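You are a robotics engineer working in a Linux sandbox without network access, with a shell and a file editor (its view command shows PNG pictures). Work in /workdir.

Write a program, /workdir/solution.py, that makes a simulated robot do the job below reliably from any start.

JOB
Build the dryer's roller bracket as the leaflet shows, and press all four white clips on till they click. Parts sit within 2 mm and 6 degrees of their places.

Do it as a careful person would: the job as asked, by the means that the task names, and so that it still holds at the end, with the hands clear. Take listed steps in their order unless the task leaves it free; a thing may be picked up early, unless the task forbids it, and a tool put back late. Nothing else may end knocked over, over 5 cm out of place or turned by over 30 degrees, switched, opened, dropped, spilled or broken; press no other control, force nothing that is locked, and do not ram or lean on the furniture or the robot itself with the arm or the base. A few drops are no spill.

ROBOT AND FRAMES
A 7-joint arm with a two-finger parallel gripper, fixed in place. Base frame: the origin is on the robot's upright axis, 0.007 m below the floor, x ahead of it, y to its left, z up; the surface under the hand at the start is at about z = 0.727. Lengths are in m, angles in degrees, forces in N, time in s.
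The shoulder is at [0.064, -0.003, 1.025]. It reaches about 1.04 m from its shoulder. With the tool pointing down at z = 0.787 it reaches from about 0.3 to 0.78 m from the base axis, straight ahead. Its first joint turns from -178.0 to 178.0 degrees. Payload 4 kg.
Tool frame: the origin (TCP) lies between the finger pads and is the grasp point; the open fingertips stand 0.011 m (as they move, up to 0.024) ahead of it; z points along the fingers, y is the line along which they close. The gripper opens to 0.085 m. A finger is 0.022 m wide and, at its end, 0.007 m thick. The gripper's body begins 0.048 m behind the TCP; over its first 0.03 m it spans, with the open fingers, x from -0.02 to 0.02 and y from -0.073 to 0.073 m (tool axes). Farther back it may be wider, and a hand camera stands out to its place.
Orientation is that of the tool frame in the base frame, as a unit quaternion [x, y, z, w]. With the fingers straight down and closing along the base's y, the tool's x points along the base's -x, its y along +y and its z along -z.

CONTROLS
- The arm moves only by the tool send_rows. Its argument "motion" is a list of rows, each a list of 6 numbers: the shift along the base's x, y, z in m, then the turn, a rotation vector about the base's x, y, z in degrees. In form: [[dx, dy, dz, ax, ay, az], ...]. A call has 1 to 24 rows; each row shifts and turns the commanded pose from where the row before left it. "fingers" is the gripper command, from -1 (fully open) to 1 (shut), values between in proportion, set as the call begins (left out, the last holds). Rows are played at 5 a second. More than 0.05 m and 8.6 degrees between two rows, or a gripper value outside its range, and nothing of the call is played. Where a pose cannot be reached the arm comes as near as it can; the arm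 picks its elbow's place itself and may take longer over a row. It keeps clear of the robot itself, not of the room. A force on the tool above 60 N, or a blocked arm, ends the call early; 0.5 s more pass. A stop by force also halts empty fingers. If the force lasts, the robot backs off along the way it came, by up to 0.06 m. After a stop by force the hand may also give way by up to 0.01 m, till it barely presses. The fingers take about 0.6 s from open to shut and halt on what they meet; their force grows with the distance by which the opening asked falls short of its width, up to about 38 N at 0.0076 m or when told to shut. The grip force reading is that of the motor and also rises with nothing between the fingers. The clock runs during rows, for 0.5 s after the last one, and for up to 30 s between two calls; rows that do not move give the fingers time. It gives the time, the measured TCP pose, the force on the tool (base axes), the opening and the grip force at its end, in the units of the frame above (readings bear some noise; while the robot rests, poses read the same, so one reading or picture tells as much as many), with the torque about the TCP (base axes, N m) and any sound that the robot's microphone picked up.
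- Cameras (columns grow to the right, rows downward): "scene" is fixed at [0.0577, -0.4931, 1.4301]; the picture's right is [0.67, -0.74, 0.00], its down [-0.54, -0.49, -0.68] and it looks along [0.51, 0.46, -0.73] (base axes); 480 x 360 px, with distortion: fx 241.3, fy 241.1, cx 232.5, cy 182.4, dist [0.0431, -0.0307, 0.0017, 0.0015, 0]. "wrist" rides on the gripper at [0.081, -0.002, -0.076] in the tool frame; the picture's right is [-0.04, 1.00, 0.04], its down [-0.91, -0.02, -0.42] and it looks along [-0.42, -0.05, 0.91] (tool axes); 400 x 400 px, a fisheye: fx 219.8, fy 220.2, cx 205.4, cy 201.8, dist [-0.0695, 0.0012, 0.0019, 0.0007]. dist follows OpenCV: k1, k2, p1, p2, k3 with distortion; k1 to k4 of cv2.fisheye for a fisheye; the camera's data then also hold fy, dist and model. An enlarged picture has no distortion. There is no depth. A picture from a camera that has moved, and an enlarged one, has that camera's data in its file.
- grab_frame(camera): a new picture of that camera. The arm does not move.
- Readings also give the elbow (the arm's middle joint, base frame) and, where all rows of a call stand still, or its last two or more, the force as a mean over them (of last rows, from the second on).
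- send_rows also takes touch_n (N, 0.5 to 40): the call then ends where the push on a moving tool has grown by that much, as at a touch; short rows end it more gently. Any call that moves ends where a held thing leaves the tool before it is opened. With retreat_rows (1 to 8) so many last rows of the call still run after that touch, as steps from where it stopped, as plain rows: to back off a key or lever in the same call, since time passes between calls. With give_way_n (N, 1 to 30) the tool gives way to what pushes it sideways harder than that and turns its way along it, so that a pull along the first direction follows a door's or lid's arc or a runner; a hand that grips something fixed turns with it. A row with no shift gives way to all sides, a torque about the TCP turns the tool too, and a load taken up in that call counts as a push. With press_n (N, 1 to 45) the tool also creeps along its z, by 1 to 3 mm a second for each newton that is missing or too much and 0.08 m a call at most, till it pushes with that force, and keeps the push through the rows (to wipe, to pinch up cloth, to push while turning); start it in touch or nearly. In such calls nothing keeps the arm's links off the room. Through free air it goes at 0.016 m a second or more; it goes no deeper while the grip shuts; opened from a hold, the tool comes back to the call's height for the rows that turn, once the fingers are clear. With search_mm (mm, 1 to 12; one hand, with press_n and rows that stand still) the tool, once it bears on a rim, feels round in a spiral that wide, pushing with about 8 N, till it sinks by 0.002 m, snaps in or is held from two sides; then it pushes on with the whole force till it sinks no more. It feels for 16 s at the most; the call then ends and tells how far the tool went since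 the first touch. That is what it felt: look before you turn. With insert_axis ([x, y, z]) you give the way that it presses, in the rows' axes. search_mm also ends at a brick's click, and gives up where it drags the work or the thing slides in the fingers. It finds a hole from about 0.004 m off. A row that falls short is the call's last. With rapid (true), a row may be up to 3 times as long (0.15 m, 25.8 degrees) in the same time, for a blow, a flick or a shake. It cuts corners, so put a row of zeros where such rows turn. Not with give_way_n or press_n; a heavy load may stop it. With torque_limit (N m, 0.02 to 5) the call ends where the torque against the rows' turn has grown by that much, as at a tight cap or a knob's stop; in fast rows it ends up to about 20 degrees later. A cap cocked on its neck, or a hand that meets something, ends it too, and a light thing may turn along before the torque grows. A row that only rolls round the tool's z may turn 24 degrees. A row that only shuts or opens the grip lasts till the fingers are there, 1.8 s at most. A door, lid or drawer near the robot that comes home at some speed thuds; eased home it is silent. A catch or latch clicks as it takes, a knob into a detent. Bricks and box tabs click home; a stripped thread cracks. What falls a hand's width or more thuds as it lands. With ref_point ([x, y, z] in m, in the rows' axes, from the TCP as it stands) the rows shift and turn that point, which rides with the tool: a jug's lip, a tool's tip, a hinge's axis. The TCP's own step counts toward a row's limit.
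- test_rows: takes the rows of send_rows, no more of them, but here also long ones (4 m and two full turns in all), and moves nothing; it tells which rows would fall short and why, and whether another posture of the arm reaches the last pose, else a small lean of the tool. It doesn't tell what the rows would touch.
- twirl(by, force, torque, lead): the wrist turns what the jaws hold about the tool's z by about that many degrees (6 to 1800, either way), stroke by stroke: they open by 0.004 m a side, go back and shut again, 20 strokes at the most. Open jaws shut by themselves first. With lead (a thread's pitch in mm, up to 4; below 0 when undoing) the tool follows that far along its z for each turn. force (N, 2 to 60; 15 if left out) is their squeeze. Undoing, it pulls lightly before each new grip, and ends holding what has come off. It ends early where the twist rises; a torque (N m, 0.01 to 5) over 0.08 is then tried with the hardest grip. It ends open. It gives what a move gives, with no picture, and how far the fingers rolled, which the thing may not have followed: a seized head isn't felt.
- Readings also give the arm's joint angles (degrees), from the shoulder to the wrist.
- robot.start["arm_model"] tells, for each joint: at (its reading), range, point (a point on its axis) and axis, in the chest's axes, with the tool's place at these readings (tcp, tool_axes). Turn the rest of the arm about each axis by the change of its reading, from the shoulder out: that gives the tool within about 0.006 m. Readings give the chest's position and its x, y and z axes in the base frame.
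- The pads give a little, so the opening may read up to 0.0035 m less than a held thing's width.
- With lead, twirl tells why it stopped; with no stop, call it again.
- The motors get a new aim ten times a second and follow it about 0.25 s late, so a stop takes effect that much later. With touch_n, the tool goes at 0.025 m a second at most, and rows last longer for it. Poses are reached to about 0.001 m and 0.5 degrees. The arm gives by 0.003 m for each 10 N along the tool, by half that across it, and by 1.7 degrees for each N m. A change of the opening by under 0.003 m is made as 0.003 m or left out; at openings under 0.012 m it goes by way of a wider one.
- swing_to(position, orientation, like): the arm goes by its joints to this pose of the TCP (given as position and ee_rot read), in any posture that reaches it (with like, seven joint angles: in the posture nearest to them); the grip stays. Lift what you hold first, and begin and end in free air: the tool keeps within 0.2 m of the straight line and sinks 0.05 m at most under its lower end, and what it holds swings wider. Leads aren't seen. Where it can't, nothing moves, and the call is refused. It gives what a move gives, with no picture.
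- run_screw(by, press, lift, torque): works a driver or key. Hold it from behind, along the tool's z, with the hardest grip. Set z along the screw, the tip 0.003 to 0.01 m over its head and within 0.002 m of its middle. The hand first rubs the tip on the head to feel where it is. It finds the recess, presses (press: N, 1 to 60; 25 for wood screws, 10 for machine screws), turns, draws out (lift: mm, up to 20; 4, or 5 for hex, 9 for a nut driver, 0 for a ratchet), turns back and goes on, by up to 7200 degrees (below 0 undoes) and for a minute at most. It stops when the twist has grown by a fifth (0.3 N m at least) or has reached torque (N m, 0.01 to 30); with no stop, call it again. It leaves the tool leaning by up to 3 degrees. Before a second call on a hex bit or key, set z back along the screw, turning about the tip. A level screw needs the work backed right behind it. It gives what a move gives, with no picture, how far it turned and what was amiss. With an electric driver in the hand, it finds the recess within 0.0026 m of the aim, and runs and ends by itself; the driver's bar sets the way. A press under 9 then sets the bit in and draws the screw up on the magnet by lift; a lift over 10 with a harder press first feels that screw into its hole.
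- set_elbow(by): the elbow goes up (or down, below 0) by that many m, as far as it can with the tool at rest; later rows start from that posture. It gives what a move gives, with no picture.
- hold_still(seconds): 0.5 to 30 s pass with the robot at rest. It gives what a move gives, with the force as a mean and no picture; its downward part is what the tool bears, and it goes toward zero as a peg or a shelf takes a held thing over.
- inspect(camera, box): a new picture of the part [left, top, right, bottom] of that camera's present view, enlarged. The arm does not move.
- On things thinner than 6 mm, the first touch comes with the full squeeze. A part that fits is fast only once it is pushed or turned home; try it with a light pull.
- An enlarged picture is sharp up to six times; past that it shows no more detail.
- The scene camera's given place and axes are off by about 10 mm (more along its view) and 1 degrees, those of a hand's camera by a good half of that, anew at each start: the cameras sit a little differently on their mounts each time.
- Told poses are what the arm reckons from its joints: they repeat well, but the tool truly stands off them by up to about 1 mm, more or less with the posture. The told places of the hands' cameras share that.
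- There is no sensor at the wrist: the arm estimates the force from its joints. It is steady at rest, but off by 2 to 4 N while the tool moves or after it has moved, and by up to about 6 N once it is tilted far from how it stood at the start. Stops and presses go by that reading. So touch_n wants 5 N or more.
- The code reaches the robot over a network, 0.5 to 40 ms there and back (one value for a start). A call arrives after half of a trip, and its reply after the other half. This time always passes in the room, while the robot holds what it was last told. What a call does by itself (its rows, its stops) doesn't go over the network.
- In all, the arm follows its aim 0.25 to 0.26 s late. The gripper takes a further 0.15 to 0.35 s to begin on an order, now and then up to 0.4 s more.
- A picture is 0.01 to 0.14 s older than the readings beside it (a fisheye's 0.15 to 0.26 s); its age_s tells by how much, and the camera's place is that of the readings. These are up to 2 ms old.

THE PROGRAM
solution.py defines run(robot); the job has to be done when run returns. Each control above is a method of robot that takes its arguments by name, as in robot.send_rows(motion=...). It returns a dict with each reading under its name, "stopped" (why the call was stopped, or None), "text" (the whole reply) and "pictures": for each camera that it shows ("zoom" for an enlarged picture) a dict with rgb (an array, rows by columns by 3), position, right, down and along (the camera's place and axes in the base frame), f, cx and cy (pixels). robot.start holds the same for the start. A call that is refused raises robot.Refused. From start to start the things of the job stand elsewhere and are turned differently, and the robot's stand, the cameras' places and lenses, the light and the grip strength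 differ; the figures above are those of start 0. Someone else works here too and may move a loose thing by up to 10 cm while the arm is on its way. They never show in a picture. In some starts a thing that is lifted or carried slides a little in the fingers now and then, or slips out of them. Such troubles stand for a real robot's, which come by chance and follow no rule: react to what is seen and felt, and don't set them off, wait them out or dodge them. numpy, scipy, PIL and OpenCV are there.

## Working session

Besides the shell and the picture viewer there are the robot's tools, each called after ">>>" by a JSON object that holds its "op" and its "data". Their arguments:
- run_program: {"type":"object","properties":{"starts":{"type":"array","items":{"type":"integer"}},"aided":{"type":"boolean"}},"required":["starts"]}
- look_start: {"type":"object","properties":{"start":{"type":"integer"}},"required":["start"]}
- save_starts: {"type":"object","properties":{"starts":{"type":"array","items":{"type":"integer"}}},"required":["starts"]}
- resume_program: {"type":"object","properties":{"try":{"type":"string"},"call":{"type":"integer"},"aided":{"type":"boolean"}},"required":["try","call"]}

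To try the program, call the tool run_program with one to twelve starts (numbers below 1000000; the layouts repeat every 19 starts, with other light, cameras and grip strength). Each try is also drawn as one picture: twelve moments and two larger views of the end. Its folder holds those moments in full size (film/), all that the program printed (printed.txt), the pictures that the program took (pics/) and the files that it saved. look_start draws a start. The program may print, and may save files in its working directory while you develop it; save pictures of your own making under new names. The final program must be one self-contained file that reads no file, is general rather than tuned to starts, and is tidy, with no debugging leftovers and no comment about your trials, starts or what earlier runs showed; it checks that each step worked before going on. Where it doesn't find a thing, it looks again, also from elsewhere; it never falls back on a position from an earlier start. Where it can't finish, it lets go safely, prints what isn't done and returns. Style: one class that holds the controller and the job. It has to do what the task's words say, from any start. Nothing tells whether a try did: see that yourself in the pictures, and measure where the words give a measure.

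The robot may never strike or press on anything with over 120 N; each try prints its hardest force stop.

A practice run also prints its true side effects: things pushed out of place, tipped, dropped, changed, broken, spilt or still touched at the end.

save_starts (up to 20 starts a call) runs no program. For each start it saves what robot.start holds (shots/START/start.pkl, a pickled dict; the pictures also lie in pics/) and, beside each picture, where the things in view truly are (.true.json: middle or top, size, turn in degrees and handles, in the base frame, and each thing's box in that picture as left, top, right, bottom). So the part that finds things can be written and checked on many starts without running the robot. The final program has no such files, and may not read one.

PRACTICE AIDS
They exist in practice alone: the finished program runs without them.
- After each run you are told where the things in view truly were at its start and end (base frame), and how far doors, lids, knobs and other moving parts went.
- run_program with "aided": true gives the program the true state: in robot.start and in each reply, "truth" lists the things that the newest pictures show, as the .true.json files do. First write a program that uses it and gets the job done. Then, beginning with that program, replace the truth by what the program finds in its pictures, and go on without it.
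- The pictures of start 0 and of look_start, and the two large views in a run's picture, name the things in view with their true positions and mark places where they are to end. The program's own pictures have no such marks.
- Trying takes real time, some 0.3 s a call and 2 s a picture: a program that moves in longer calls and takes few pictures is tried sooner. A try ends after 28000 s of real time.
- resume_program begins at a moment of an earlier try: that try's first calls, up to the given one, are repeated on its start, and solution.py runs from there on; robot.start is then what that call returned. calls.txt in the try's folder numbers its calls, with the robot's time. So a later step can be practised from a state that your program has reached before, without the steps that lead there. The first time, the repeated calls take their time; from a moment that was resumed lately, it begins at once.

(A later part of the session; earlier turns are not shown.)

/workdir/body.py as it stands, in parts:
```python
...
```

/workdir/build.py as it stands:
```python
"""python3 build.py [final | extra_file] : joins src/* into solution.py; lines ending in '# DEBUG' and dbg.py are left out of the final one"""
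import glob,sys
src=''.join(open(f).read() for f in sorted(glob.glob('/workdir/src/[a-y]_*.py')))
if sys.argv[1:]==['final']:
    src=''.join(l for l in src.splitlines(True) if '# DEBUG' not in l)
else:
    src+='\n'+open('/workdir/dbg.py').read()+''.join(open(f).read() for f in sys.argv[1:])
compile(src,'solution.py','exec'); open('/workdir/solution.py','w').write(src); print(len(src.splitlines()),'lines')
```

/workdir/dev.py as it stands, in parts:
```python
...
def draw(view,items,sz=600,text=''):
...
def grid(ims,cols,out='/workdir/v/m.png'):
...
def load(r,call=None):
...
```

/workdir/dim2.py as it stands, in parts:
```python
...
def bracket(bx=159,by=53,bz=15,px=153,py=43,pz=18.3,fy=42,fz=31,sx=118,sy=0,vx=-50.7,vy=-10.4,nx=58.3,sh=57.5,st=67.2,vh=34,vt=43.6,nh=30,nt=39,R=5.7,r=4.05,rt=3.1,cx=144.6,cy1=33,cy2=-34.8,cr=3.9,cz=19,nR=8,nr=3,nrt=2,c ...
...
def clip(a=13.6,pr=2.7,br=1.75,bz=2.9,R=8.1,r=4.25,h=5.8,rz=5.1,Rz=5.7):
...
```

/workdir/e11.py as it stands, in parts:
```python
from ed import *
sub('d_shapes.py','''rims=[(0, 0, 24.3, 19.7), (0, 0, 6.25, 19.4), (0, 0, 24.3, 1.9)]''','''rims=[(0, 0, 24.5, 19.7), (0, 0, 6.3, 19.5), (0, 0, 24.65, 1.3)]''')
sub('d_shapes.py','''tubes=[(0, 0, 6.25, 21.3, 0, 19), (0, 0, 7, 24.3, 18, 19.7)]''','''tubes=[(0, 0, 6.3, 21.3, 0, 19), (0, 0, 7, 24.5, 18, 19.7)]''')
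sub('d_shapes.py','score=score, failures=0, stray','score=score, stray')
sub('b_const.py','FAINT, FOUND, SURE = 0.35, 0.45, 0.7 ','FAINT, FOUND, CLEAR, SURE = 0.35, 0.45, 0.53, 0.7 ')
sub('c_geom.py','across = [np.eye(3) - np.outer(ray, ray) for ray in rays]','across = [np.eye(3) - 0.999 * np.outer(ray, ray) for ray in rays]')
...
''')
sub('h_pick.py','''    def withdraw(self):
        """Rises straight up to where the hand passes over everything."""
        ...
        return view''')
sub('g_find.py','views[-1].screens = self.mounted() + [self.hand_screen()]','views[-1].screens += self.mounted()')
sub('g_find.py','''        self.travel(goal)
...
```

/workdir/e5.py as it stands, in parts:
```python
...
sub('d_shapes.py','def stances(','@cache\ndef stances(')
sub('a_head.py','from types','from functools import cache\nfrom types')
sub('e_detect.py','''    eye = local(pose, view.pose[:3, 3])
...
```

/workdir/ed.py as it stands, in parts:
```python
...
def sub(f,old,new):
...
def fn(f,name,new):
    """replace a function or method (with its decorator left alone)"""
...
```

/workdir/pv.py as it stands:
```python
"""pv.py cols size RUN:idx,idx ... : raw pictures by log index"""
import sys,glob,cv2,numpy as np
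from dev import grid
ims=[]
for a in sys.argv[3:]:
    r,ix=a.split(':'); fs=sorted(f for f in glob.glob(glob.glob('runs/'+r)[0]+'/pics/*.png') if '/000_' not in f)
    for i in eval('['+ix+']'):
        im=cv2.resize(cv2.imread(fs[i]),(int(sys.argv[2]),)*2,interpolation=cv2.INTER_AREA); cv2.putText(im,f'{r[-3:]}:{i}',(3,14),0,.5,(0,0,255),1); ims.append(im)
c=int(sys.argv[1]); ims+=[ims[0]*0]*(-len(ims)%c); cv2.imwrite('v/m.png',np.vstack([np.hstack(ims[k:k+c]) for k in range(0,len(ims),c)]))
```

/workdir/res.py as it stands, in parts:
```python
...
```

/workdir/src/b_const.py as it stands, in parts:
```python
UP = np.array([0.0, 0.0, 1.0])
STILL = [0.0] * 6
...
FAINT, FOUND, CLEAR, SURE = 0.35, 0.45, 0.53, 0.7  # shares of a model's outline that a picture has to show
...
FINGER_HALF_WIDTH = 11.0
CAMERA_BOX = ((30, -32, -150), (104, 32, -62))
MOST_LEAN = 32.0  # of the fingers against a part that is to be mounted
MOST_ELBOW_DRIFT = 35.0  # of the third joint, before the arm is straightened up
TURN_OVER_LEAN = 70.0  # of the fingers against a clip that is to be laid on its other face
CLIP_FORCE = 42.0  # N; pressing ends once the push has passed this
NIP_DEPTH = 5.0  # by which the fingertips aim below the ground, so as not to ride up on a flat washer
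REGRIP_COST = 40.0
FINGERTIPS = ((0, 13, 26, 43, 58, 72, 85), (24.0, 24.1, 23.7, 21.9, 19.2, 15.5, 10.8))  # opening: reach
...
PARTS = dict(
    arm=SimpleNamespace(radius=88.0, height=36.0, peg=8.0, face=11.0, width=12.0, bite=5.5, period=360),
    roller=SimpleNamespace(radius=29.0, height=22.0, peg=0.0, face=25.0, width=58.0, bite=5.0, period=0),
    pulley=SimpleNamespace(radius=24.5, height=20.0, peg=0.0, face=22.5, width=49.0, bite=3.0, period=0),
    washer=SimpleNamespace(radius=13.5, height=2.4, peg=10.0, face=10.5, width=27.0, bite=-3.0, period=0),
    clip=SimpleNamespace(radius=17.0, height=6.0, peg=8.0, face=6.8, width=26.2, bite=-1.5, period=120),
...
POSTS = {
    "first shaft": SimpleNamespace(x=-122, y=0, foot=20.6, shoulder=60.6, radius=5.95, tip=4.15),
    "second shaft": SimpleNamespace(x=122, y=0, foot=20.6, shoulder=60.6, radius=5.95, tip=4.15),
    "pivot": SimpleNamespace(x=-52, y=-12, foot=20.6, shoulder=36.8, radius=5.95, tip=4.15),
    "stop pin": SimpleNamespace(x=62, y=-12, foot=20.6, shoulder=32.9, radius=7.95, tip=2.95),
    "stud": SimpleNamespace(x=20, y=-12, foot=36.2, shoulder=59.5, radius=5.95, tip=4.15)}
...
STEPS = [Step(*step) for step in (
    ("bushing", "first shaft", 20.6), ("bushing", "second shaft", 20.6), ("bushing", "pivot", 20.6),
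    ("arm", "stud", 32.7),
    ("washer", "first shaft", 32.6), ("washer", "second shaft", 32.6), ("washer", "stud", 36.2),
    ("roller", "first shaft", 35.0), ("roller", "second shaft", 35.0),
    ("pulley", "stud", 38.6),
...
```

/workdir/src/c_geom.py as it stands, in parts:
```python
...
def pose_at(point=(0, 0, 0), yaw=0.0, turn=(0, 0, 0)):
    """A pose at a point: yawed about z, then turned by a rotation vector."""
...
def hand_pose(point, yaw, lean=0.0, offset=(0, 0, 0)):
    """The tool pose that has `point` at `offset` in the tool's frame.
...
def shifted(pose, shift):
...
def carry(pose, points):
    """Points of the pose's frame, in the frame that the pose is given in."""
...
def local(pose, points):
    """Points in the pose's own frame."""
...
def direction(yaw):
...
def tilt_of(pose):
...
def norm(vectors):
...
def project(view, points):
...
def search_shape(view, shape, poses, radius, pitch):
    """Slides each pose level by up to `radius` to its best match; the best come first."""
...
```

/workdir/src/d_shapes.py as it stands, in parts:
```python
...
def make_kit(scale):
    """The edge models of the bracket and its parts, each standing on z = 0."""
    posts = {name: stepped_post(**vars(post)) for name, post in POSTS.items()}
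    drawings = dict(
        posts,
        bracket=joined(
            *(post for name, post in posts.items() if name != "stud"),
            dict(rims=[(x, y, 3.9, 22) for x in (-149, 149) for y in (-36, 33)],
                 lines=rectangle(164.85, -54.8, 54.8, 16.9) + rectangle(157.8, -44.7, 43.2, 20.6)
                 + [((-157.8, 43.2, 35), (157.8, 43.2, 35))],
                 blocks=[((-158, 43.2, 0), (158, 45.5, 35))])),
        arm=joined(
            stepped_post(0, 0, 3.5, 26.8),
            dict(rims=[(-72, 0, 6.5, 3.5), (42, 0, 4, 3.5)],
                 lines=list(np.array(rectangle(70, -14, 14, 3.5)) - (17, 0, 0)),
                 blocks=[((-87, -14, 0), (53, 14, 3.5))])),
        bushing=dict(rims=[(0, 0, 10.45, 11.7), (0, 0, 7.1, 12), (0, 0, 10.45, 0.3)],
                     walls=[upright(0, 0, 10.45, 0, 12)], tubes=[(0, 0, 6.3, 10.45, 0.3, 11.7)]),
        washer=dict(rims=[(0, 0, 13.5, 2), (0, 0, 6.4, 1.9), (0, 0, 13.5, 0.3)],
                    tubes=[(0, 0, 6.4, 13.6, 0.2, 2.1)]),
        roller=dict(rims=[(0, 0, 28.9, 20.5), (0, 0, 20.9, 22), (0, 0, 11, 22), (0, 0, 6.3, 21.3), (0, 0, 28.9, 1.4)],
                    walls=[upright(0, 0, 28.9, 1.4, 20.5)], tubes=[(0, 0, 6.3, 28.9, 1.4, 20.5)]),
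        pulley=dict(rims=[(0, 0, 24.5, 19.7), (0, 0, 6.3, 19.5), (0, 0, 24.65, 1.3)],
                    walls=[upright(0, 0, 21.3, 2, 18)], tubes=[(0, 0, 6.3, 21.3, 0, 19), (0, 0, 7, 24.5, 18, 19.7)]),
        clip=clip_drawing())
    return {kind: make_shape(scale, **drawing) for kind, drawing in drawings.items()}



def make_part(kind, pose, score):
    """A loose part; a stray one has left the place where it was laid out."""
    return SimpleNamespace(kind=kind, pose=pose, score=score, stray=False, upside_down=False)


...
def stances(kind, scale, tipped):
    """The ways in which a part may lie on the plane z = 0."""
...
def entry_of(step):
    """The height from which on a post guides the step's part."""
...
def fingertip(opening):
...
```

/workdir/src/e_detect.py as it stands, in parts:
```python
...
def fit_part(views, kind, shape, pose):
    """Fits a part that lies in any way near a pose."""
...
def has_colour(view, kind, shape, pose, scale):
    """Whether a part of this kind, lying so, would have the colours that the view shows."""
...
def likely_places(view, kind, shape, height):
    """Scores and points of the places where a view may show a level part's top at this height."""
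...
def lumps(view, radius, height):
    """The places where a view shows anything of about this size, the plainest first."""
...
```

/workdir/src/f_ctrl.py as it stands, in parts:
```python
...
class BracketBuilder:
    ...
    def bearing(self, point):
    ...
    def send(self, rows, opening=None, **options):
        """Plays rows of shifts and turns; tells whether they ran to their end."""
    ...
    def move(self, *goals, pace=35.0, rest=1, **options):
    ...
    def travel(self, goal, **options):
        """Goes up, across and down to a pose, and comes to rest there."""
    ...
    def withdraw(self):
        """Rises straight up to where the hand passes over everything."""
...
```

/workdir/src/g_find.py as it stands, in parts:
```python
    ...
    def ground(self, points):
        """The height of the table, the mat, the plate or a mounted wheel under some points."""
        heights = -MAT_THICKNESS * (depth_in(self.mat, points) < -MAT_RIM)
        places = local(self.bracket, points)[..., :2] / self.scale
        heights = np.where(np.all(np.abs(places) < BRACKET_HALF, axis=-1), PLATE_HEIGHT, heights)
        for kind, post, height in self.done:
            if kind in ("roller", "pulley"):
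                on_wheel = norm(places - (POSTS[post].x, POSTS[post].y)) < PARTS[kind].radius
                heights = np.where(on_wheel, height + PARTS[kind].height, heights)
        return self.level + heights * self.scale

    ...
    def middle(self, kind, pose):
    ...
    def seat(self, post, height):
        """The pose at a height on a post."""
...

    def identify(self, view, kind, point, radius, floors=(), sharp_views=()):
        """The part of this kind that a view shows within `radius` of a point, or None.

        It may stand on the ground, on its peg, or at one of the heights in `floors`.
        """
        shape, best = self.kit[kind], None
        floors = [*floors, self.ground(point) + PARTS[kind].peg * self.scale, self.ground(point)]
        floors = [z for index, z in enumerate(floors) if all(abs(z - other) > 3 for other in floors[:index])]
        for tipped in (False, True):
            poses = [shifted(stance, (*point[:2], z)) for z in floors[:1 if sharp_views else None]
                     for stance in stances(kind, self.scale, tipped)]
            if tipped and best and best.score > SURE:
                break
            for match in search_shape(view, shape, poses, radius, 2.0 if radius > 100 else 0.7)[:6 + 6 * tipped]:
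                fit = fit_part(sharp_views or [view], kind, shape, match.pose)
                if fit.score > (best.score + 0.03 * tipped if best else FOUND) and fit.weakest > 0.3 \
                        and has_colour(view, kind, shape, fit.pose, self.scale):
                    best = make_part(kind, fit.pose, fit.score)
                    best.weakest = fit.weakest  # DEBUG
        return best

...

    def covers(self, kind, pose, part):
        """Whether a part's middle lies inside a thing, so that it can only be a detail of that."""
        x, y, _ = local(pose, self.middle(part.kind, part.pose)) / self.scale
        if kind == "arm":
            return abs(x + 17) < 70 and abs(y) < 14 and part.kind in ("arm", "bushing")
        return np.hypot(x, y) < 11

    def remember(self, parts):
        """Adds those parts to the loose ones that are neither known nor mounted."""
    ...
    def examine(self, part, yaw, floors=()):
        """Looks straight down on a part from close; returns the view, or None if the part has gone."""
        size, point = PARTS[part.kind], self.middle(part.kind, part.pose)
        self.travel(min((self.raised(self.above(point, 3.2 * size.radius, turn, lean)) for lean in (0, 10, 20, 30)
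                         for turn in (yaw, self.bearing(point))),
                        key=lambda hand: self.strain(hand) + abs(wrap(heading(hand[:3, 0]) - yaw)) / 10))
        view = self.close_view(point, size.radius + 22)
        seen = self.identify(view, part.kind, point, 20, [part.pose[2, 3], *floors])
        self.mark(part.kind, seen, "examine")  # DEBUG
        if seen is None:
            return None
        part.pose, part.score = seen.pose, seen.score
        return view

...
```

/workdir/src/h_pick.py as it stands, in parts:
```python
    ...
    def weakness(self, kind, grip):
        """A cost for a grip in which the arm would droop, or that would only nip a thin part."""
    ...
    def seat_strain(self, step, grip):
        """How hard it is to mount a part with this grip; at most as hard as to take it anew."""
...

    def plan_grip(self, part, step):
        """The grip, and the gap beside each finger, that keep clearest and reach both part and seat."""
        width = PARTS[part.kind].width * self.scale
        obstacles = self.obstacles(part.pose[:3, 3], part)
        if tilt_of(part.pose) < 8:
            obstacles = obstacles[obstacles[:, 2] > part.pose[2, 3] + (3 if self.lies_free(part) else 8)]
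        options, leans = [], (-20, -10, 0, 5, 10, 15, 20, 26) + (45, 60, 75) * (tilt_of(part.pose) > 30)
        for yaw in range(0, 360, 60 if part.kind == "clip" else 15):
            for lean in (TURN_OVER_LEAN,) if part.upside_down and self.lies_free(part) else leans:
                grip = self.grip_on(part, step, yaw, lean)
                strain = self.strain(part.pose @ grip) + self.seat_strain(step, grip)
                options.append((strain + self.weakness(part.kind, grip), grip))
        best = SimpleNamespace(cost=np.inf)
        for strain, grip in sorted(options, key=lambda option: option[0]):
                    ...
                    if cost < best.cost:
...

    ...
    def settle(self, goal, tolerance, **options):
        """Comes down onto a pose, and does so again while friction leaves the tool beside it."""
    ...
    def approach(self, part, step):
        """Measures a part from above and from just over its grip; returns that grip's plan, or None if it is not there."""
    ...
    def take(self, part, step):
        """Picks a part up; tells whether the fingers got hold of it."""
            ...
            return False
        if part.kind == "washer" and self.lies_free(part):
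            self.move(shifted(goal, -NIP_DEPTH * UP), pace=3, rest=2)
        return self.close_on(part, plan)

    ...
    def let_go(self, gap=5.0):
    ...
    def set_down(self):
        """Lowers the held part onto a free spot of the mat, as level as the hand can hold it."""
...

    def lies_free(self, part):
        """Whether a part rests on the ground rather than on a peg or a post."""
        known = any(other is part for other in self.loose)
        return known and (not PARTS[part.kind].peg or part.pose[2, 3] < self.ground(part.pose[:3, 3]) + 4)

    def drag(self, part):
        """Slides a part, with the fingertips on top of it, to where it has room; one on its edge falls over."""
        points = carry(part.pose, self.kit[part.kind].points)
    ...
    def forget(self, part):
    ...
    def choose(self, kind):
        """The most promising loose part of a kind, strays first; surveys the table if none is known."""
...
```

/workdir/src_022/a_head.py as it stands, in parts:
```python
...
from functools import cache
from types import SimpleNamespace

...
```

>>> {"op": "resume_program", "data": {"try": "022_start211", "call": 48}}

```text
start 211: the program ran to its end; ended at 646 s after 308 calls; force stops 0; side effects: none; picture: runs/028_start211/film.png
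truly, at the start (base frame, m): dryer roller bracket middle [0.66, 0.132, 0.759], turned -107.0 degrees; bronze bushing middle [0.444, 0.285, 0.72], turned -172.0 degrees; red fiber washer middle [0.529, 0.321, 0.736], turned -95.0 degrees; black drum roller middle [0.438, 0.503, 0.725], turned 29.0 degrees; red fiber washer middle [0.528, 0.384, 0.736], turned 114.0 degrees; bronze bushing middle [0.419, 0.144, 0.72], turned -104.0 degrees; red fiber washer middle [0.537, -0.074, 0.736], turned -85.0 degrees; black drum roller middle [0.587, -0.221, 0.736], turned 106.0 degrees; red fiber washer middle [0.537, -0.135, 0.736], turned 105.0 degrees; bronze bushing middle [0.513, 0.241, 0.731], turned -104.0 degrees; idler arm middle [0.543, 0.121, 0.75], turned 85.0 degrees; red fiber washer middle [0.531, 0.257, 0.736], turned 68.0 degrees; yellow idler pulley middle [0.452, -0.012, 0.724], turned 166.0 degrees; white retaining clip middle [0.593, 0.382, 0.736], turned -87.0 degrees; white retaining clip middle [0.603, -0.13, 0.736], turned -62.0 degrees; white retaining clip middle [0.523, 0.447, 0.736], turned -67.0 degrees
truly, at the end (base frame, m): dryer roller bracket middle [0.66, 0.132, 0.759], turned -107.0 degrees; bronze bushing middle [0.444, 0.285, 0.72], turned -172.0 degrees; red fiber washer middle [0.529, 0.321, 0.736], turned -95.0 degrees; black drum roller middle [0.438, 0.503, 0.725], turned 29.0 degrees; red fiber washer middle [0.528, 0.385, 0.736], turned 114.0 degrees; bronze bushing middle [0.419, 0.144, 0.72], turned -104.0 degrees; red fiber washer middle [0.537, -0.074, 0.736], turned -85.0 degrees; black drum roller middle [0.587, -0.221, 0.736], turned 106.0 degrees; red fiber washer middle [0.776, -0.006, 0.727], turned -126.0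 degrees; bronze bushing middle [0.513, 0.241, 0.731], turned -104.0 degrees; idler arm middle [0.543, 0.121, 0.75], turned 85.0 degrees; red fiber washer middle [0.531, 0.257, 0.736], turned 68.0 degrees; yellow idler pulley middle [0.452, -0.012, 0.724], turned 166.0 degrees; white retaining clip middle [0.593, 0.382, 0.736], turned -87.0 degrees; white retaining clip middle [0.603, -0.13, 0.736], turned -62.0 degrees; white retaining clip middle [0.523, 0.447, 0.736], turned -67.0 degrees
place 0 4 miss | 4 slip | 4 OK0.4 | 4 miss | 5.5 miss | 5.5 OK0.2 | 5.5 miss | 5.5 OK0.3 | 7 miss | 7 miss | 7 miss | 7 miss | 9 miss | 9 miss | 9 miss | 
place 1 4 slip | 4 slip | 4 slip | 4 miss | 5.5 slip | 5.5 late | 5.5 slip | 5.5 OK-0.5 | 7 OK0.2 | 7 miss | 7 miss | 7 miss | 9 miss | 9 miss | 9 miss | 
built 640
```

```bash
cd /workdir && grep -E "closed|plan|hover" runs/028_start211/log.txt | cut -c1-130 | sed -n 1,54p; grep -E "close_on|^[0-9]+ take" runs/028_start211/moves.txt | sed -n 5,24p | cut -c1-170
```

```text
[4 90s p1] hover washer 0.88 [ 0.   -0.08 -0.88] miss 0.07
[4 90s p1] plan 0.01 0.0 gap 8 lean 0.0 slack 238.78
[7 94s p1] closed -0.2 37.6 [ 0.17 -0.05  0.  ] [0.2, 1.3, 0.9]
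[17 110s p3] hover washer 0.97 [ 0.01 -0.09 -0.17] miss 0.17
[17 110s p3] plan 0.01 0.0 gap 8 lean 0.0 slack 127.14
[21 116s p3] closed -10.3 0.1 [2.45 0.66 3.6 ] [-1.0, -0.2, 11.0]
[28 125s p5] hover washer 0.98 [-0.    0.06 -0.1 ] miss 0.10
[28 125s p5] plan 0.01 0.0 gap 8 lean 0.0 slack 128.57
[32 130s p5] closed -0.2 39.0 [1.45 0.39 1.04] [-0.9, -0.5, 7.5]
[41 151s p8] hover washer 0.97 [ 0.01  0.01 -0.36] miss 0.04
[41 151s p8] plan 0.01 0.0 gap 8 lean 0.0 slack 130.32
[45 157s p8] closed -0.2 36.3 [1.69 0.45 1.39] [-0.9, -1.5, 7.7]
[57 173s p11] hover washer 0.97 [ 0.   -0.03 -0.41] miss 0.06
[57 173s p11] plan 0.01 0.0 gap 8 lean 0.0 slack 127.36
[61 179s p11] closed -9.4 0.9 [1.94 0.51 3.65] [-1.5, -1.1, 12.4]
[68 188s p13] hover washer 0.97 [ 0.01 -0.07 -0.14] miss 0.17
[68 188s p13] plan 0.01 0.0 gap 8 lean 0.0 slack 128.43
[72 198s p13] closed -10.6 0.4 [2.56 0.69 3.48] [-3.0, 0.1, 11.9]
[79 207s p15] hover washer 0.97 [-0.    0.   -0.12] miss 0.01
[79 207s p15] plan 0.01 0.0 gap 8 lean 0.0 slack 129.63
[83 212s p15] closed -0.2 38.0 [1.4  0.38 1.25] [-3.4, 1.6, 9.3]
[95 228s p18] hover washer 0.97 [0.01 0.05 0.3 ] miss 0.07
[95 228s p18] plan 0.1 0.0 gap 8 lean 0.0 slack 127.35
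[99 233s p18] closed -9.8 0.4 [2.63 0.7  3.23] [-0.8, 0.2, 10.5]
[106 242s p20] hover washer 0.97 [-0.   -0.01 -0.05] miss 0.02
[106 242s p20] plan 0.01 0.0 gap 8 lean 0.0 slack 129.26
[110 248s p20] closed -0.2 36.3 [1.88 0.51 1.19] [-3.5, 0.9, 10.3]
[151 358s p37] hover washer 0.84 [ 0.01 -0.17 -0.4 ] miss 0.31
[151 358s p37] plan 0.05 0.0 gap 8 lean 0.0 slack 125.07
[155 364s p37] closed -0.2 36.8 [1.81 1.06 1.44] [-3.7, -0.4, 14.9]
[161 372s p39] hover washer 0.87 [ 0.01  0.02 -0.51] miss 0.06
[161 372s p39] plan 0.01 0.0 gap 8 lean 0.0 slack 125.99
[164 376s p39] closed -0.6 42.8 [0.21 0.06 1.85] [-1.1, 1.2, 4.0]
[174 396s p42] hover washer 0.85 [ 0.01 -0.02  0.22] miss 0.05
[174 396s p42] plan 0.01 0.0 gap 8 lean 0.0 slack 126.32
[178 401s p42] closed -0.6 34.7 [1.32 0.36 0.91] [-1.4, -1.6, 7.1]
[188 420s p45] hover washer 0.83 [ 0.01 -0.06  0.11] miss 0.11
[188 420s p45] plan 0.01 0.0 gap 8 lean 0.0 slack 126.98
[192 426s p45] closed -0.6 36.5 [1.48 0.4  1.03] [-0.9, 0.0, 6.8]
[201 445s p48] hover washer 0.89 [ 0.02 -0.19 -0.12] miss 0.35
[201 445s p48] plan 0.03 0.0 gap 8 lean 0.0 slack 128.65
[205 451s p48] closed -9.8 0.0 [2.19 0.56 3.76] [-0.5, 0.3, 0.6]
[212 460s p50] hover washer 0.97 [ 0.04 -0.15 -0.01] miss 0.29
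[212 460s p50] plan 0.03 0.0 gap 8 lean 0.0 slack 127.56
[216 466s p50] closed -0.9 37.0 [1.92 0.52 1.04] [-1.0, -2.0, 9.7]
[225 485s p53] hover washer 0.89 [ 0.21 -0.19  1.4 ] miss 0.07
[225 485s p53] plan 0.13 0.0 gap 8 lean 0.0 slack 201.46
[229 491s p53] closed -0.2 36.1 [1.01 0.27 0.77] [-3.4, -1.3, 11.6]
[241 512s p57] hover washer 0.93 [ 0.01 -0.06 -0.53] miss 0.12
[241 512s p57] plan 0.17 0.0 gap 8 lean 0.0 slack 100.54
[245 518s p57] closed -0.6 36.8 [1.62 0.01 1.14] [-3.2, -2.6, 9.8]
[254 535s p60] hover washer 0.94 [ 0.02 -0.08 -0.55] miss 0.16
[254 535s p60] plan 0.01 0.0 gap 8 lean 0.0 slack 76.95
[258 541s p60] closed -0.6 43.9 [1.2  0.7  1.06] [-2.8, -0.4, 9.5]
18 take<job<_build 2 [  0.01  -0.14 -16.06]  [651.7 129.4 776.7] F [-1.5, 0.5, -0.9] op 41.1 0.1 [14 55  5 69 -5 56  6] 
20 take<job<_build 4 [ 0.  0. -4.]  [651.5 129.4 767.8] F [-2.4, -0.5, 6.7] op 41.1 0.4 [15 56  5 69 -5 55  6] 
21 close_on<take<job<_build 4 [0. 0. 0.] {'fingers': 0.6376461326495956} [654.5 129.  771.7] F [-1.0, -0.2, 11.0] op 15.1 0.1 [15 56  5 69 -5 55  6] 
22 close_on<take<job 2 [0.  0.  7.6]  [651.7 130.2 772.2] F [-1.2, 0.3, 3.6] op 15.1 0.1 [15 56  5 69 -5 55  6] 
23 let_go<close_on<take<job 3 [0. 0. 0.] {'fingers': 0.025881426767242588} [651.6 130.2 772.1] F [-0.7, 0.6, 0.0] op 41.1 0.1 [15 56  5 69 -5 55  6] 
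24 withdraw<let_go<close_on 5 [ 0.    0.   66.07]  [651.8 129.5 837.9] F [0.0, 0.7, -1.0] op 41.1 0.1 [15 51  5 66 -5 63  6] 
29 take<job<_build 2 [ -0.02  -0.29 -15.99]  [649.4 132.2 776.3] F [-0.3, 0.5, 0.2] op 41.1 0.0 [15 55  6 70 -6 55  6] 
31 take<job<_build 4 [ 0.  0. -4.]  [649.8 132.3 767.7] F [-3.1, -0.1, 6.5] op 41.1 0.1 [15 56  6 70 -6 55  6] 
32 close_on<take<job<_build 4 [0. 0. 0.] {'fingers': 0.6376461326495956} [651.  133.  769.2] F [-0.9, -0.5, 7.5] op 25.2 39.0 [15 56  6 70 -6 54  6] 
33 close_on<take<job 4 [ 0.    0.   17.04]  [649.9 132.6 781.5] F [-0.4, -0.2, -1.5] op 15.1 0.1 [15 55  6 69 -6 56  6] ['stopped in row 4: the held thing left the tool; 
34 withdraw<close_on<take 4 [ 0.    0.   56.27]  [649.3 132.3 838.2] F [-0.5, 1.4, -0.5] op 15.1 0.1 [15 50  6 67 -5 63  6] 
42 take<job<_build 2 [ -0.15   0.17 -16.43]  [646.  138.3 776.4] F [-1.0, 0.2, 1.0] op 41.7 0.0 [15 55  5 70 -5 55  5] 
44 take<job<_build 4 [ 0.  0. -4.]  [646.9 139.4 767.7] F [-2.5, 0.7, 6.2] op 42.0 0.7 [16 56  5 70 -5 54  5] 
45 close_on<take<job<_build 4 [0. 0. 0.] {'fingers': 0.6376461326495956} [648.6 137.2 769.3] F [-0.9, -1.5, 7.7] op 25.2 36.3 [15 56  5 70 -4 54  5] 
46 close_on<take<job 4 [ 0.   0.  17.4]  [646.  138.8 780.8] F [-0.7, 1.1, -0.6] op 25.2 36.4 [15 54  4 70 -4 56  5] 
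47 withdraw<close_on<take 4 [ 0.    0.   56.47]  [646.8 138.7 837.8] F [-1.4, -0.7, -0.5] op 25.2 35.6 [15 50  5 67 -4 62  4] 
58 take<job<_build 2 [  0.04  -0.13 -16.27]  [651.5 127.8 776.3] F [-1.2, 0.4, -0.6] op 42.0 0.1 [14 55  5 69 -5 56  6] 
60 take<job<_build 4 [ 0.  0. -4.]  [652.  128.6 767.7] F [-3.1, 0.5, 7.4] op 42.0 0.5 [14 56  5 69 -5 55  6] 
61 close_on<take<job<_build 4 [0. 0. 0.] {'fingers': 0.6376461326495956} [653.8 128.6 771.5] F [-1.5, -1.1, 12.4] op 16.0 0.9 [14 56  5 69 -5 55  6] 
62 close_on<take<job 2 [0.   0.   7.65]  [651.7 128.6 771.9] F [0.0, -0.7, 3.5] op 15.6 0.1 [14 56  5 69 -5 55  6] 
```

```bash
cd /workdir && grep -E "held" runs/028_start211/log.txt | cut -c1-100; python3 pv.py 3 420 028_start211:9,028_start211:16,028_start211:21
```

```text
[49 161s p9] held washer 0.71 [ 0.43 -0.01 -0.  ] [0. 0. 0.]
[87 217s p16] held washer 0.71 [-0.2   0.07 -0.  ] [0. 0. 0.]
[114 252s p21] held washer 0.71 [ 0.69 -0.03 -0.01] [0. 0. 0.]
[234 496s p54] held washer 0.02 [ 0.24 -0.03  0.06] [0. 0. 0.]
[262 546s p61] held washer 0.68 [ 0.54 -0.03 -0.02] [0. 0. 0.]
[278 574s p64] held washer 0.71 [-0.   -0.04  0.  ] [0. 0. 0.]Traceback (most recent call last):
  File "/workdir/pv.py", line 6, in <module>
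    r,ix=a.split(':'); fs=sorted(f for f in glob.glob(glob.glob('runs/'+r)[0]+'/pics/*.png') if '/000_' not in f)
    ^^^^
ValueError: too many values to unpack (expected 2)
```

View /workdir/v/m.png

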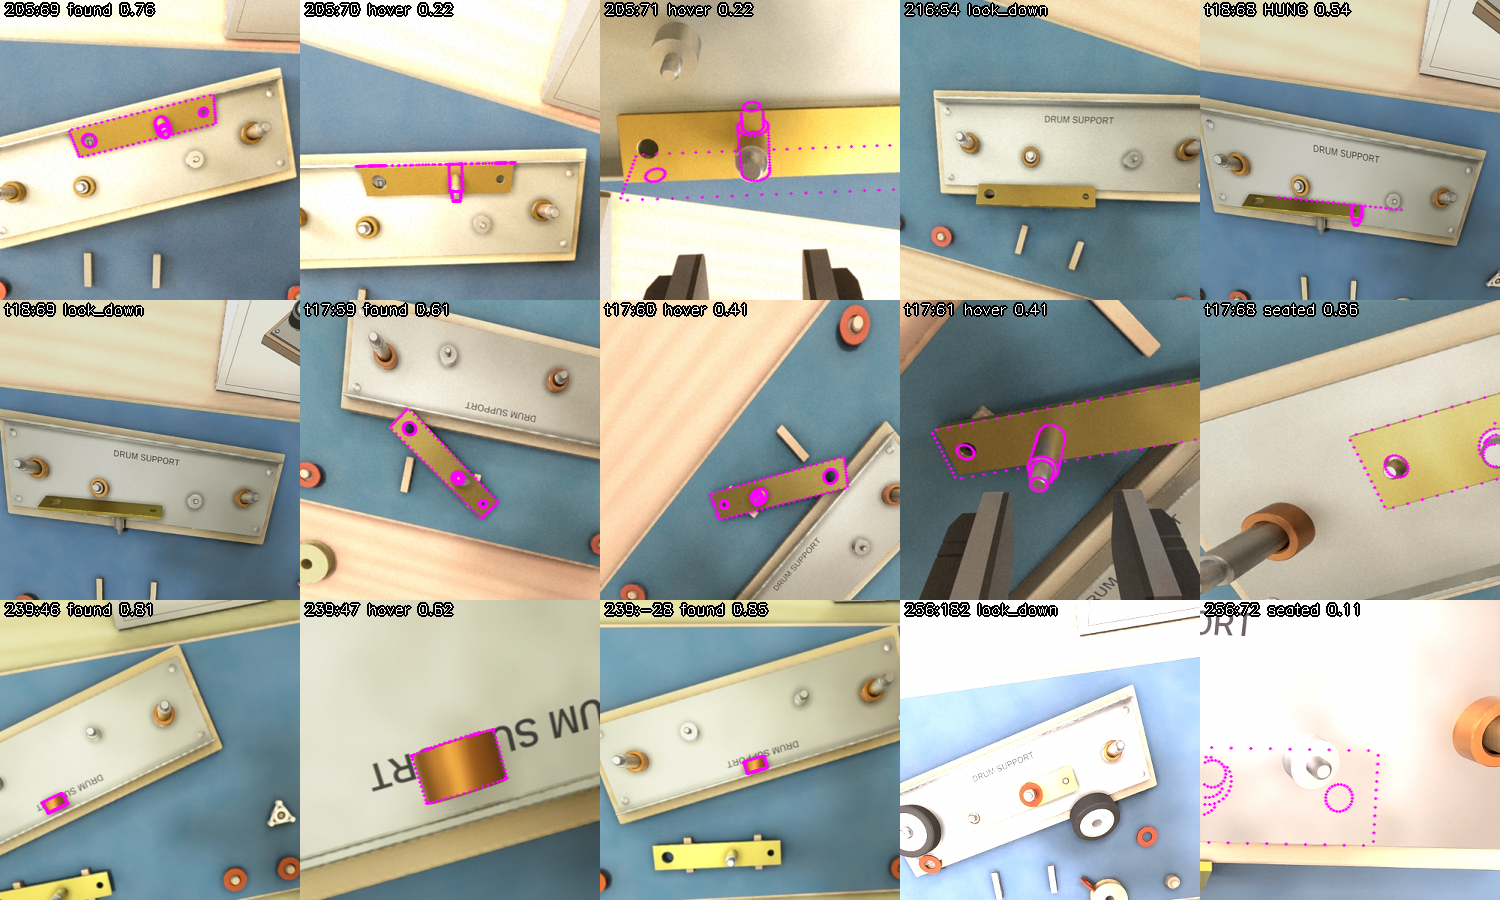

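```bash
cd /workdir && python3 pv.py 2 500 028_start211:9,8
```

```text
(no output)
```

View /workdir/v/m.png

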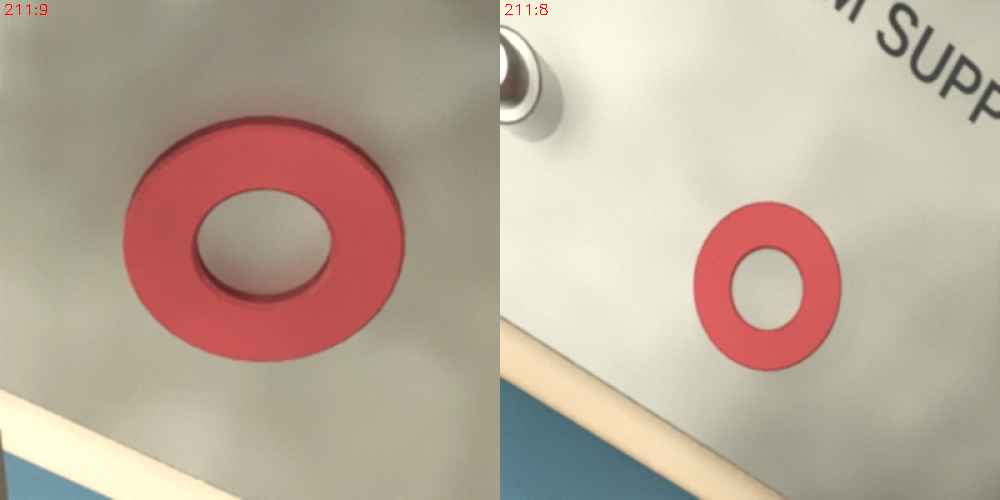

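```bash
cd /workdir && python3 pv.py 2 500 028_start211:11,56
```

```text
(no output)
```

View /workdir/v/m.png

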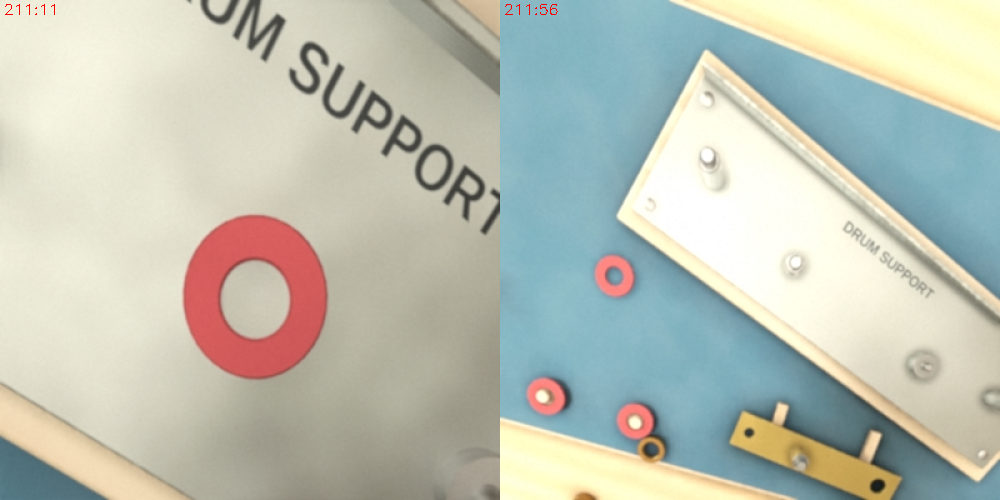

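```bash
cd /workdir && cat > j.py <<'E'
def job(b):
    step = STEPS[4]; b.aim = b.hand; w = 27 * b.scale
    for place in (0, 1):
      part = b.choose('washer'); b.take(part, step)
      if place: b.set_down()
      else:
        g = hand_pose(carry(b.bracket, (5, -5, 21.5 * b.scale)), b.bearing(b.bracket[:3, 3]), 0, (0, 0, fingertip(w))); b.travel(shifted(g, 20 * UP)); b.move(g, pace=6, touch_n=8)
      part.pose = pose_at((*b.hand[:2, 3], b.ground(b.hand[:3, 3]))); b.let_go(); b.loose.append(part)
      try:
       for lean in (8, 18, 30, 45):
        print('lean', lean, end=' ')
        for dz, dx in ((-.5, 0), (-.5, -2), (-2, 0), (-2, -2), (-4, -1)):
            plan = b.approach(part, step)
            z = float(b.ground(part.pose[:3, 3])); yaw = b.bearing(part.pose[:3, 3])
            g = hand_pose((0, 0, 0), yaw, lean); side = min((-11, 11), key=lambda s: carry(g, (s, 0, 0))[2])
            goal = hand_pose(np.r_[part.pose[:2, 3], z + dz] + dx * direction(yaw), yaw, lean, (side, 0, fingertip(w)))
            b.move(shifted(goal, (20 - dz) * UP), shifted(goal, (8 - dz) * UP), opening=w + 11, rest=3); b.settle(shifted(goal, (1 - dz) * UP), .6); b.move(goal, pace=3, rest=2)
            z0 = (b.hand - goal)[2, 3] + dz
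            b.send([STILL] * 4, opening=w - 10)
            o1, z1 = b.opening - w, (b.hand - goal)[2, 3] + dz
            b.move(shifted(goal, (10 - dz) * UP), pace=5, rest=8); o2 = b.opening - w
            b.move(shifted(goal, (3.5 - dz) * UP), pace=5); b.send([STILL] * 3, opening=w + 10); b.withdraw()
            print('%s,%s:%.1f/%.1f %s' % (dz, dx, z0, z1, 'OK %.1f' % o2 if o2 > -4 else 'slip' if o1 > -4 else 'miss'), end=' | ')
        print()
      except Exception as e: print(repr(e))
      b.forget(part)
E
python3 res.py 022_start211 48 j.py | tail -1
```

```text
checkpoints [48, 74, 99, 124, 159, 187, 212, 237, 265, 291, 316, 341, 366, 410, 450, 495, 538] using 48
```

>>> {"op": "resume_program", "data": {"try": "022_start211", "call": 48}}

```text
start 211: the program ran to its end; ended at 877 s after 499 calls; force stops 0; side effects: none; picture: runs/029_start211/film.png
truly, at the start (base frame, m): dryer roller bracket middle [0.66, 0.132, 0.759], turned -107.0 degrees; bronze bushing middle [0.444, 0.285, 0.72], turned -172.0 degrees; red fiber washer middle [0.529, 0.321, 0.736], turned -95.0 degrees; black drum roller middle [0.438, 0.503, 0.725], turned 29.0 degrees; red fiber washer middle [0.528, 0.384, 0.736], turned 114.0 degrees; bronze bushing middle [0.419, 0.144, 0.72], turned -104.0 degrees; red fiber washer middle [0.537, -0.074, 0.736], turned -85.0 degrees; black drum roller middle [0.587, -0.221, 0.736], turned 106.0 degrees; red fiber washer middle [0.537, -0.135, 0.736], turned 105.0 degrees; bronze bushing middle [0.513, 0.241, 0.731], turned -104.0 degrees; idler arm middle [0.543, 0.121, 0.75], turned 85.0 degrees; red fiber washer middle [0.531, 0.257, 0.736], turned 68.0 degrees; yellow idler pulley middle [0.452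, -0.012, 0.724], turned 166.0 degrees; white retaining clip middle [0.593, 0.382, 0.736], turned -87.0 degrees; white retaining clip middle [0.603, -0.13, 0.736], turned -62.0 degrees; white retaining clip middle [0.523, 0.447, 0.736], turned -67.0 degrees
truly, at the end (base frame, m): dryer roller bracket middle [0.66, 0.132, 0.759], turned -107.0 degrees; red fiber washer middle [0.722, -0.036, 0.727], turned -139.0 degrees; black drum roller middle [0.438, 0.503, 0.725], turned 29.0 degrees; red fiber washer middle [0.528, 0.384, 0.736], turned 114.0 degrees; bronze bushing middle [0.419, 0.144, 0.72], turned -104.0 degrees; red fiber washer middle [0.537, -0.074, 0.736], turned -85.0 degrees; black drum roller middle [0.587, -0.221, 0.736], turned 106.0 degrees; idler arm middle [0.543, 0.121, 0.75], turned 85.0 degrees; yellow idler pulley middle [0.452, -0.012, 0.724], turned 166.0 degrees; white retaining clip middle [0.593, 0.382, 0.736], turned -87.0 degrees; white retaining clip middle [0.603, -0.13, 0.736], turned -62.0 degrees; white retaining clip middle [0.523, 0.447, 0.736], turned -67.0 degrees; white retaining clip middle [0.536, -0.197, 0.736], turned -66.0 degrees; dryer parts board middle [0.642, 0.126, 0.727], turned -89.0 degrees; leaflet middle [0.897, -0.227, 0.847], turned -88.0 degrees; small red t-shirt middle [0.646, -0.371, 0.752], its own corners (two of the hem, then the upper outer ends) [[0.568, -0.377, 0.721], [0.628, -0.369, 0.72], [0.69, -0.461, 0.725], [0.577, -0.309, 0.72]], the middle of its top edge [0.739, -0.391, 0.721], 19% lying open
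lean 8 -0.5,0:-0.3/0.5 OK -0.2 | -0.5,-2:-0.6/0.5 OK -0.2 | -2,0:-0.6/0.5 OK -0.2 | -2,-2:-0.9/0.5 OK -0.2 | -4,-1:-0.4/0.5 OK -0.2 | 
lean 18 -0.5,0:-0.4/0.8 miss | -0.5,-2:-0.5/0.5 OK -0.9 | -2,0:-0.7/0.4 OK -0.9 | -2,-2:-0.6/0.5 OK -0.9 | -4,-1:-0.6/0.5 OK -0.9 | 
lean 30 -0.5,0:-0.4/0.4 OK -0.9 | -0.5,-2:-0.4/0.1 OK -0.9 | -2,0:-0.9/0.4 OK -0.9 | -2,-2:-0.8/0.1 OK -0.9 | -4,-1:-0.7/0.3 OK -0.9 | 
lean 45 -0.5,0:-0.3/0.4 OK -0.9 | -0.5,-2:-0.6/0.1 OK -0.9 | -2,0:-0.7/0.1 OK -0.9 | -2,-2:-0.8/0.2 OK -0.9 | -4,-1:-0.7/0.2 OK -0.9 | 
lean 8 -0.5,0:-0.5/0.0 OK -0.2 | -0.5,-2:-0.7/2.6 miss | -2,0:-0.9/0.2 slip | -2,-2:1.0/2.2 miss | -4,-1:0.7/2.1 miss | 
lean 18 -0.5,0:1.1/1.9 miss | -0.5,-2:1.3/2.1 miss | -2,0:0.8/2.0 miss | -2,-2:1.1/1.9 miss | -4,-1:-0.9/0.4 miss | 
lean 30 -0.5,0:-0.4/-0.2 OK -0.9 | -0.5,-2:-0.3/-0.1 OK -0.9 | -2,0:-1.3/-0.1 OK -0.9 | -2,-2:-1.0/-0.1 OK -0.9 | -4,-1:-1.0/-0.2 OK -0.9 | 
lean 45 -0.5,0:-0.7/-0.2 OK -0.9 | -0.5,-2:-0.7/-0.5 OK -0.9 | -2,0:-1.1/-0.4 OK -0.9 | -2,-2:-0.9/-0.3 OK -0.9 | -4,-1:-1.0/-0.4 OK -0.9 | 
built 875
```

```bash
cd /workdir && python3 - <<'E'
from ed import *
sub('b_const.py','NIP_DEPTH = 5.0  # by which the fingertips aim below the ground, so as not to ride up on a flat washer\n','NIP_LEAN = 30.0  # of the fingers against a washer that lies flat; upright ones ride up on it\n')
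sub('b_const.py','MOST_LEAN = 32.0','MOST_LEAN = 36.0')
sub('h_pick.py','''        if part.kind == "washer" and self.lies_free(part):
            self.move(shifted(goal, -NIP_DEPTH * UP), pace=3, rest=2)
''','')
fn('h_pick.py','grip_on','''
    def grip_on(self, part, step, yaw, lean, slide=0.0):
        """The tool's pose, in the part's frame, that takes the part across its middle, `slide` off the pads' middle."""
        size, tip = PARTS[part.kind], fingertip(PARTS[part.kind].width * self.scale)
        if lean > MOST_LEAN and tilt_of(part.pose) > 30:
            return hand_pose(size.height / 2 * self.scale * UP, yaw, lean, (slide, 0, tip - size.width / 4))
        bite = max(size.bite, step.height + 1.7 - entry_of(step))
        if tilt_of(part.pose) < 8:
            bite = max(bite, min(self.ground(part.pose[:3, 3]) - part.pose[2, 3], 0) - 0.8)
        back = 0.0 if size.period else 10.0 if lean == NIP_LEAN else np.clip(np.clip(lean / 4, -5, 5) + slide, -7, 7)
        point = (bite + (FINGER_HALF_WIDTH - abs(back)) * abs(direction(lean)[1])) * UP
        if part.kind == "clip":
            point += 3.6 * self.scale * direction(90 - 2 * yaw) + (lean > MOST_LEAN) * (10 * direction(yaw) + UP)
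        return hand_pose(point, yaw, lean, (-back, 0, tip))
''')
fn('h_pick.py','plan_grip','''
    def leans_for(self, part):
        """The angles between the fingers and a part's axis at which it may be taken."""
        if tilt_of(part.pose) < 8 and self.lies_free(part) and (part.upside_down or part.kind == "washer"):
            return [TURN_OVER_LEAN if part.upside_down else NIP_LEAN]
        return [-20, -10, 0, 5, 10, 15, 20, 26] + [45, 60, 75] * (tilt_of(part.pose) > 30)

    def plan_grip(self, part, step):
        """The grip, and the gap beside each finger, that keep clearest and reach both part and seat."""
        width = PARTS[part.kind].width * self.scale
        obstacles = self.obstacles(part.pose[:3, 3], part)
        if tilt_of(part.pose) < 8:
            obstacles = obstacles[obstacles[:, 2] > part.pose[2, 3] + (3 if self.lies_free(part) else 8)]
        options = []
        for yaw, lean in product(range(0, 360, 60 if part.kind == "clip" else 15), self.leans_for(part)):
            grip = self.grip_on(part, step, yaw, lean)
            strain = self.strain(part.pose @ grip) + self.seat_strain(step, grip) + self.weakness(part.kind, grip)
            options += [(strain, risk + abs(slide) / 2, gap, yaw, lean, slide)
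                        for gap, risk in ((8, 0), (5, 1.5), (3, 5)) for slide in (0, -6, 6)]
        best = SimpleNamespace(cost=np.inf)
        for strain, risk, gap, *angles in sorted(options):
            if strain + risk < best.cost:
                grip = self.grip_on(part, step, *angles)
                crowding = risk + self.crowding(part.pose @ grip, width, gap, obstacles)
                if strain + crowding < best.cost:
                    best = SimpleNamespace(cost=strain + crowding, crowding=crowding, grip=grip, gap=gap)
        return best
''')
sub('a_head.py','from types import','from itertools import product\nfrom types import')
fn('h_pick.py','lies_free','''
    def lies_free(self, part):
        """Whether a part rests on the ground rather than on a peg or a post."""
        points = carry(part.pose, self.kit[part.kind].points)
        known = any(other is part for other in self.loose)
        return known and (not PARTS[part.kind].peg or np.min(points[:, 2] - self.ground(points)) < 4)
''')
sub('g_find.py','''        """The height of the table, the mat, the plate or a mounted wheel under some points."""''','''        """The height of the table, the mat, the plate, the mounted arm or a mounted wheel under some points."""''')
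sub('g_find.py','''            if kind in ("roller", "pulley"):
                on_wheel = norm(places - (POSTS[post].x, POSTS[post].y)) < PARTS[kind].radius
                heights = np.where(on_wheel, height + PARTS[kind].height, heights)
''','''            offsets = places - (POSTS[post].x, POSTS[post].y)
            if kind == "arm":
                heights = np.where(over_arm(offsets), POSTS["stud"].foot, heights)
            elif kind in ("roller", "pulley"):
                heights = np.where(norm(offsets) < PARTS[kind].radius, height + PARTS[kind].height, heights)
''')
fn('g_find.py','covers','''
    def covers(self, kind, pose, part):
        """Whether a part's middle lies inside a thing, so that it can only be a detail of that."""
        offset = local(pose, self.middle(part.kind, part.pose))[:2] / self.scale
        if kind == "arm":
            return over_arm(offset) and part.kind in ("arm", "bushing")
        return norm(offset) < 11
''')
sub('d_shapes.py','''def make_part(''','''def over_arm(offsets):
    """Whether points, given in x and y from the arm's stud, lie over its plate."""
    return np.all(np.abs(offsets + (17, 0)) < (70, 14), axis=-1)


def make_part(''')
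sub('d_shapes.py','''drawings.items()}



''','''drawings.items()}


''')
fn('g_find.py','identify','''
    def identify(self, view, kind, point, radius, floors=(), sharp_views=(), last_seen=()):
        """The part of this kind that a view shows within `radius` of a point, or None.

        It may lie as it was last seen, on the ground, on its peg, or at one of the heights in `floors`.
        """
        shape, best = self.kit[kind], None
        floors = [*floors, self.ground(point) + PARTS[kind].peg * self.scale, self.ground(point)]
        floors = [z for index, z in enumerate(floors) if all(abs(z - other) > 3 for other in floors[:index])]
        level, tilted = ([shifted(stance, (*point[:2], z)) for z in floors[:1 if sharp_views else None]
                          for stance in stances(kind, self.scale, tipped)] for tipped in (False, True))
        for poses, tipped in ((level, False), (last_seen, False), (tilted, True)):
            if not poses or (best and best.score > SURE):
                continue
            for match in search_shape(view, shape, poses, radius, 2.0 if radius > 100 else 0.7)[:6 + 6 * tipped]:
                fit = fit_part(sharp_views or [view], kind, shape, match.pose)
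                if fit.score > (best.score + 0.03 * tipped if best else FOUND) and fit.weakest > 0.3 \\
                        and has_colour(view, kind, shape, fit.pose, self.scale):
                    best = make_part(kind, fit.pose, fit.score)
                    best.weakest = fit.weakest  # DEBUG
        return best
''')
sub('g_find.py','[part.pose[2, 3], *floors])','[part.pose[2, 3], *floors], last_seen=[part.pose])')
E
cat > t1.py <<'E'
from dev import *
L,b,V=load('024_start256',700); b.misses=[]
v=V(182); kind='roller'; size=PARTS[kind]
pl=[p for _,p in likely_places(v,kind,b.kit[kind],b.level+22)]; lu=lumps(v,size.radius,b.level+size.radius)
print([project(v,p).round() for p in pl],[project(v,p).round() for p in lu], v.rgb.shape)
tgt=np.array([193,217])/300*v.rgb.shape[0]
p=min(pl+lu,key=lambda p:norm(project(v,p)-tgt)); print(p,project(v,p),tgt,b.ground(p)-b.level)
ims=[]
for z in (b.level,b.level+20):
  for m in search_shape(v,b.kit[kind],[shifted(s,(*p[:2],z)) for s in stances(kind,b.scale,True)],12,.7)[:4]:
    f=fit_part([v],kind,b.kit[kind],m.pose); print(round(m.score,2),round(f.score,2),round(f.weakest,2),round(tilt_of(m.pose)),round(tilt_of(f.pose)),has_colour(v,kind,b.kit[kind],f.pose,b.scale)); ims.append(draw(v,[(b.kit[kind],f.pose)],500))
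grid([ims[0],ims[4]],2)
E
python3 t1.py
```

```text
[] [array([328., 316.]), array([ 42., 298.]), array([176., 260.]), array([254., 268.]), array([ 35., 354.]), array([308., 233.]), array([275., 385.]), array([225., 314.]), array([323., 396.]), array([362.,  53.]), array([341., 126.]), array([241., 118.]), array([ 15., 100.]), array([162., 143.])] (400, 400, 3)
[ 397.91 -558.18  761.14] [253.5  268.14] [257.33 289.33] 19.16036742408164
0.31 0.39 0.22 90 91 True
0.31 0.2 0.02 90 90 True
0.24 0.3 0.02 90 89 True
0.23 0.26 0.0 90 89 False
0.29 0.39 0.17 90 91 True
0.28 0.17 0.08 90 90 True
0.24 0.29 0.23 30 29 True
0.22 0.29 0.12 90 90 False
```

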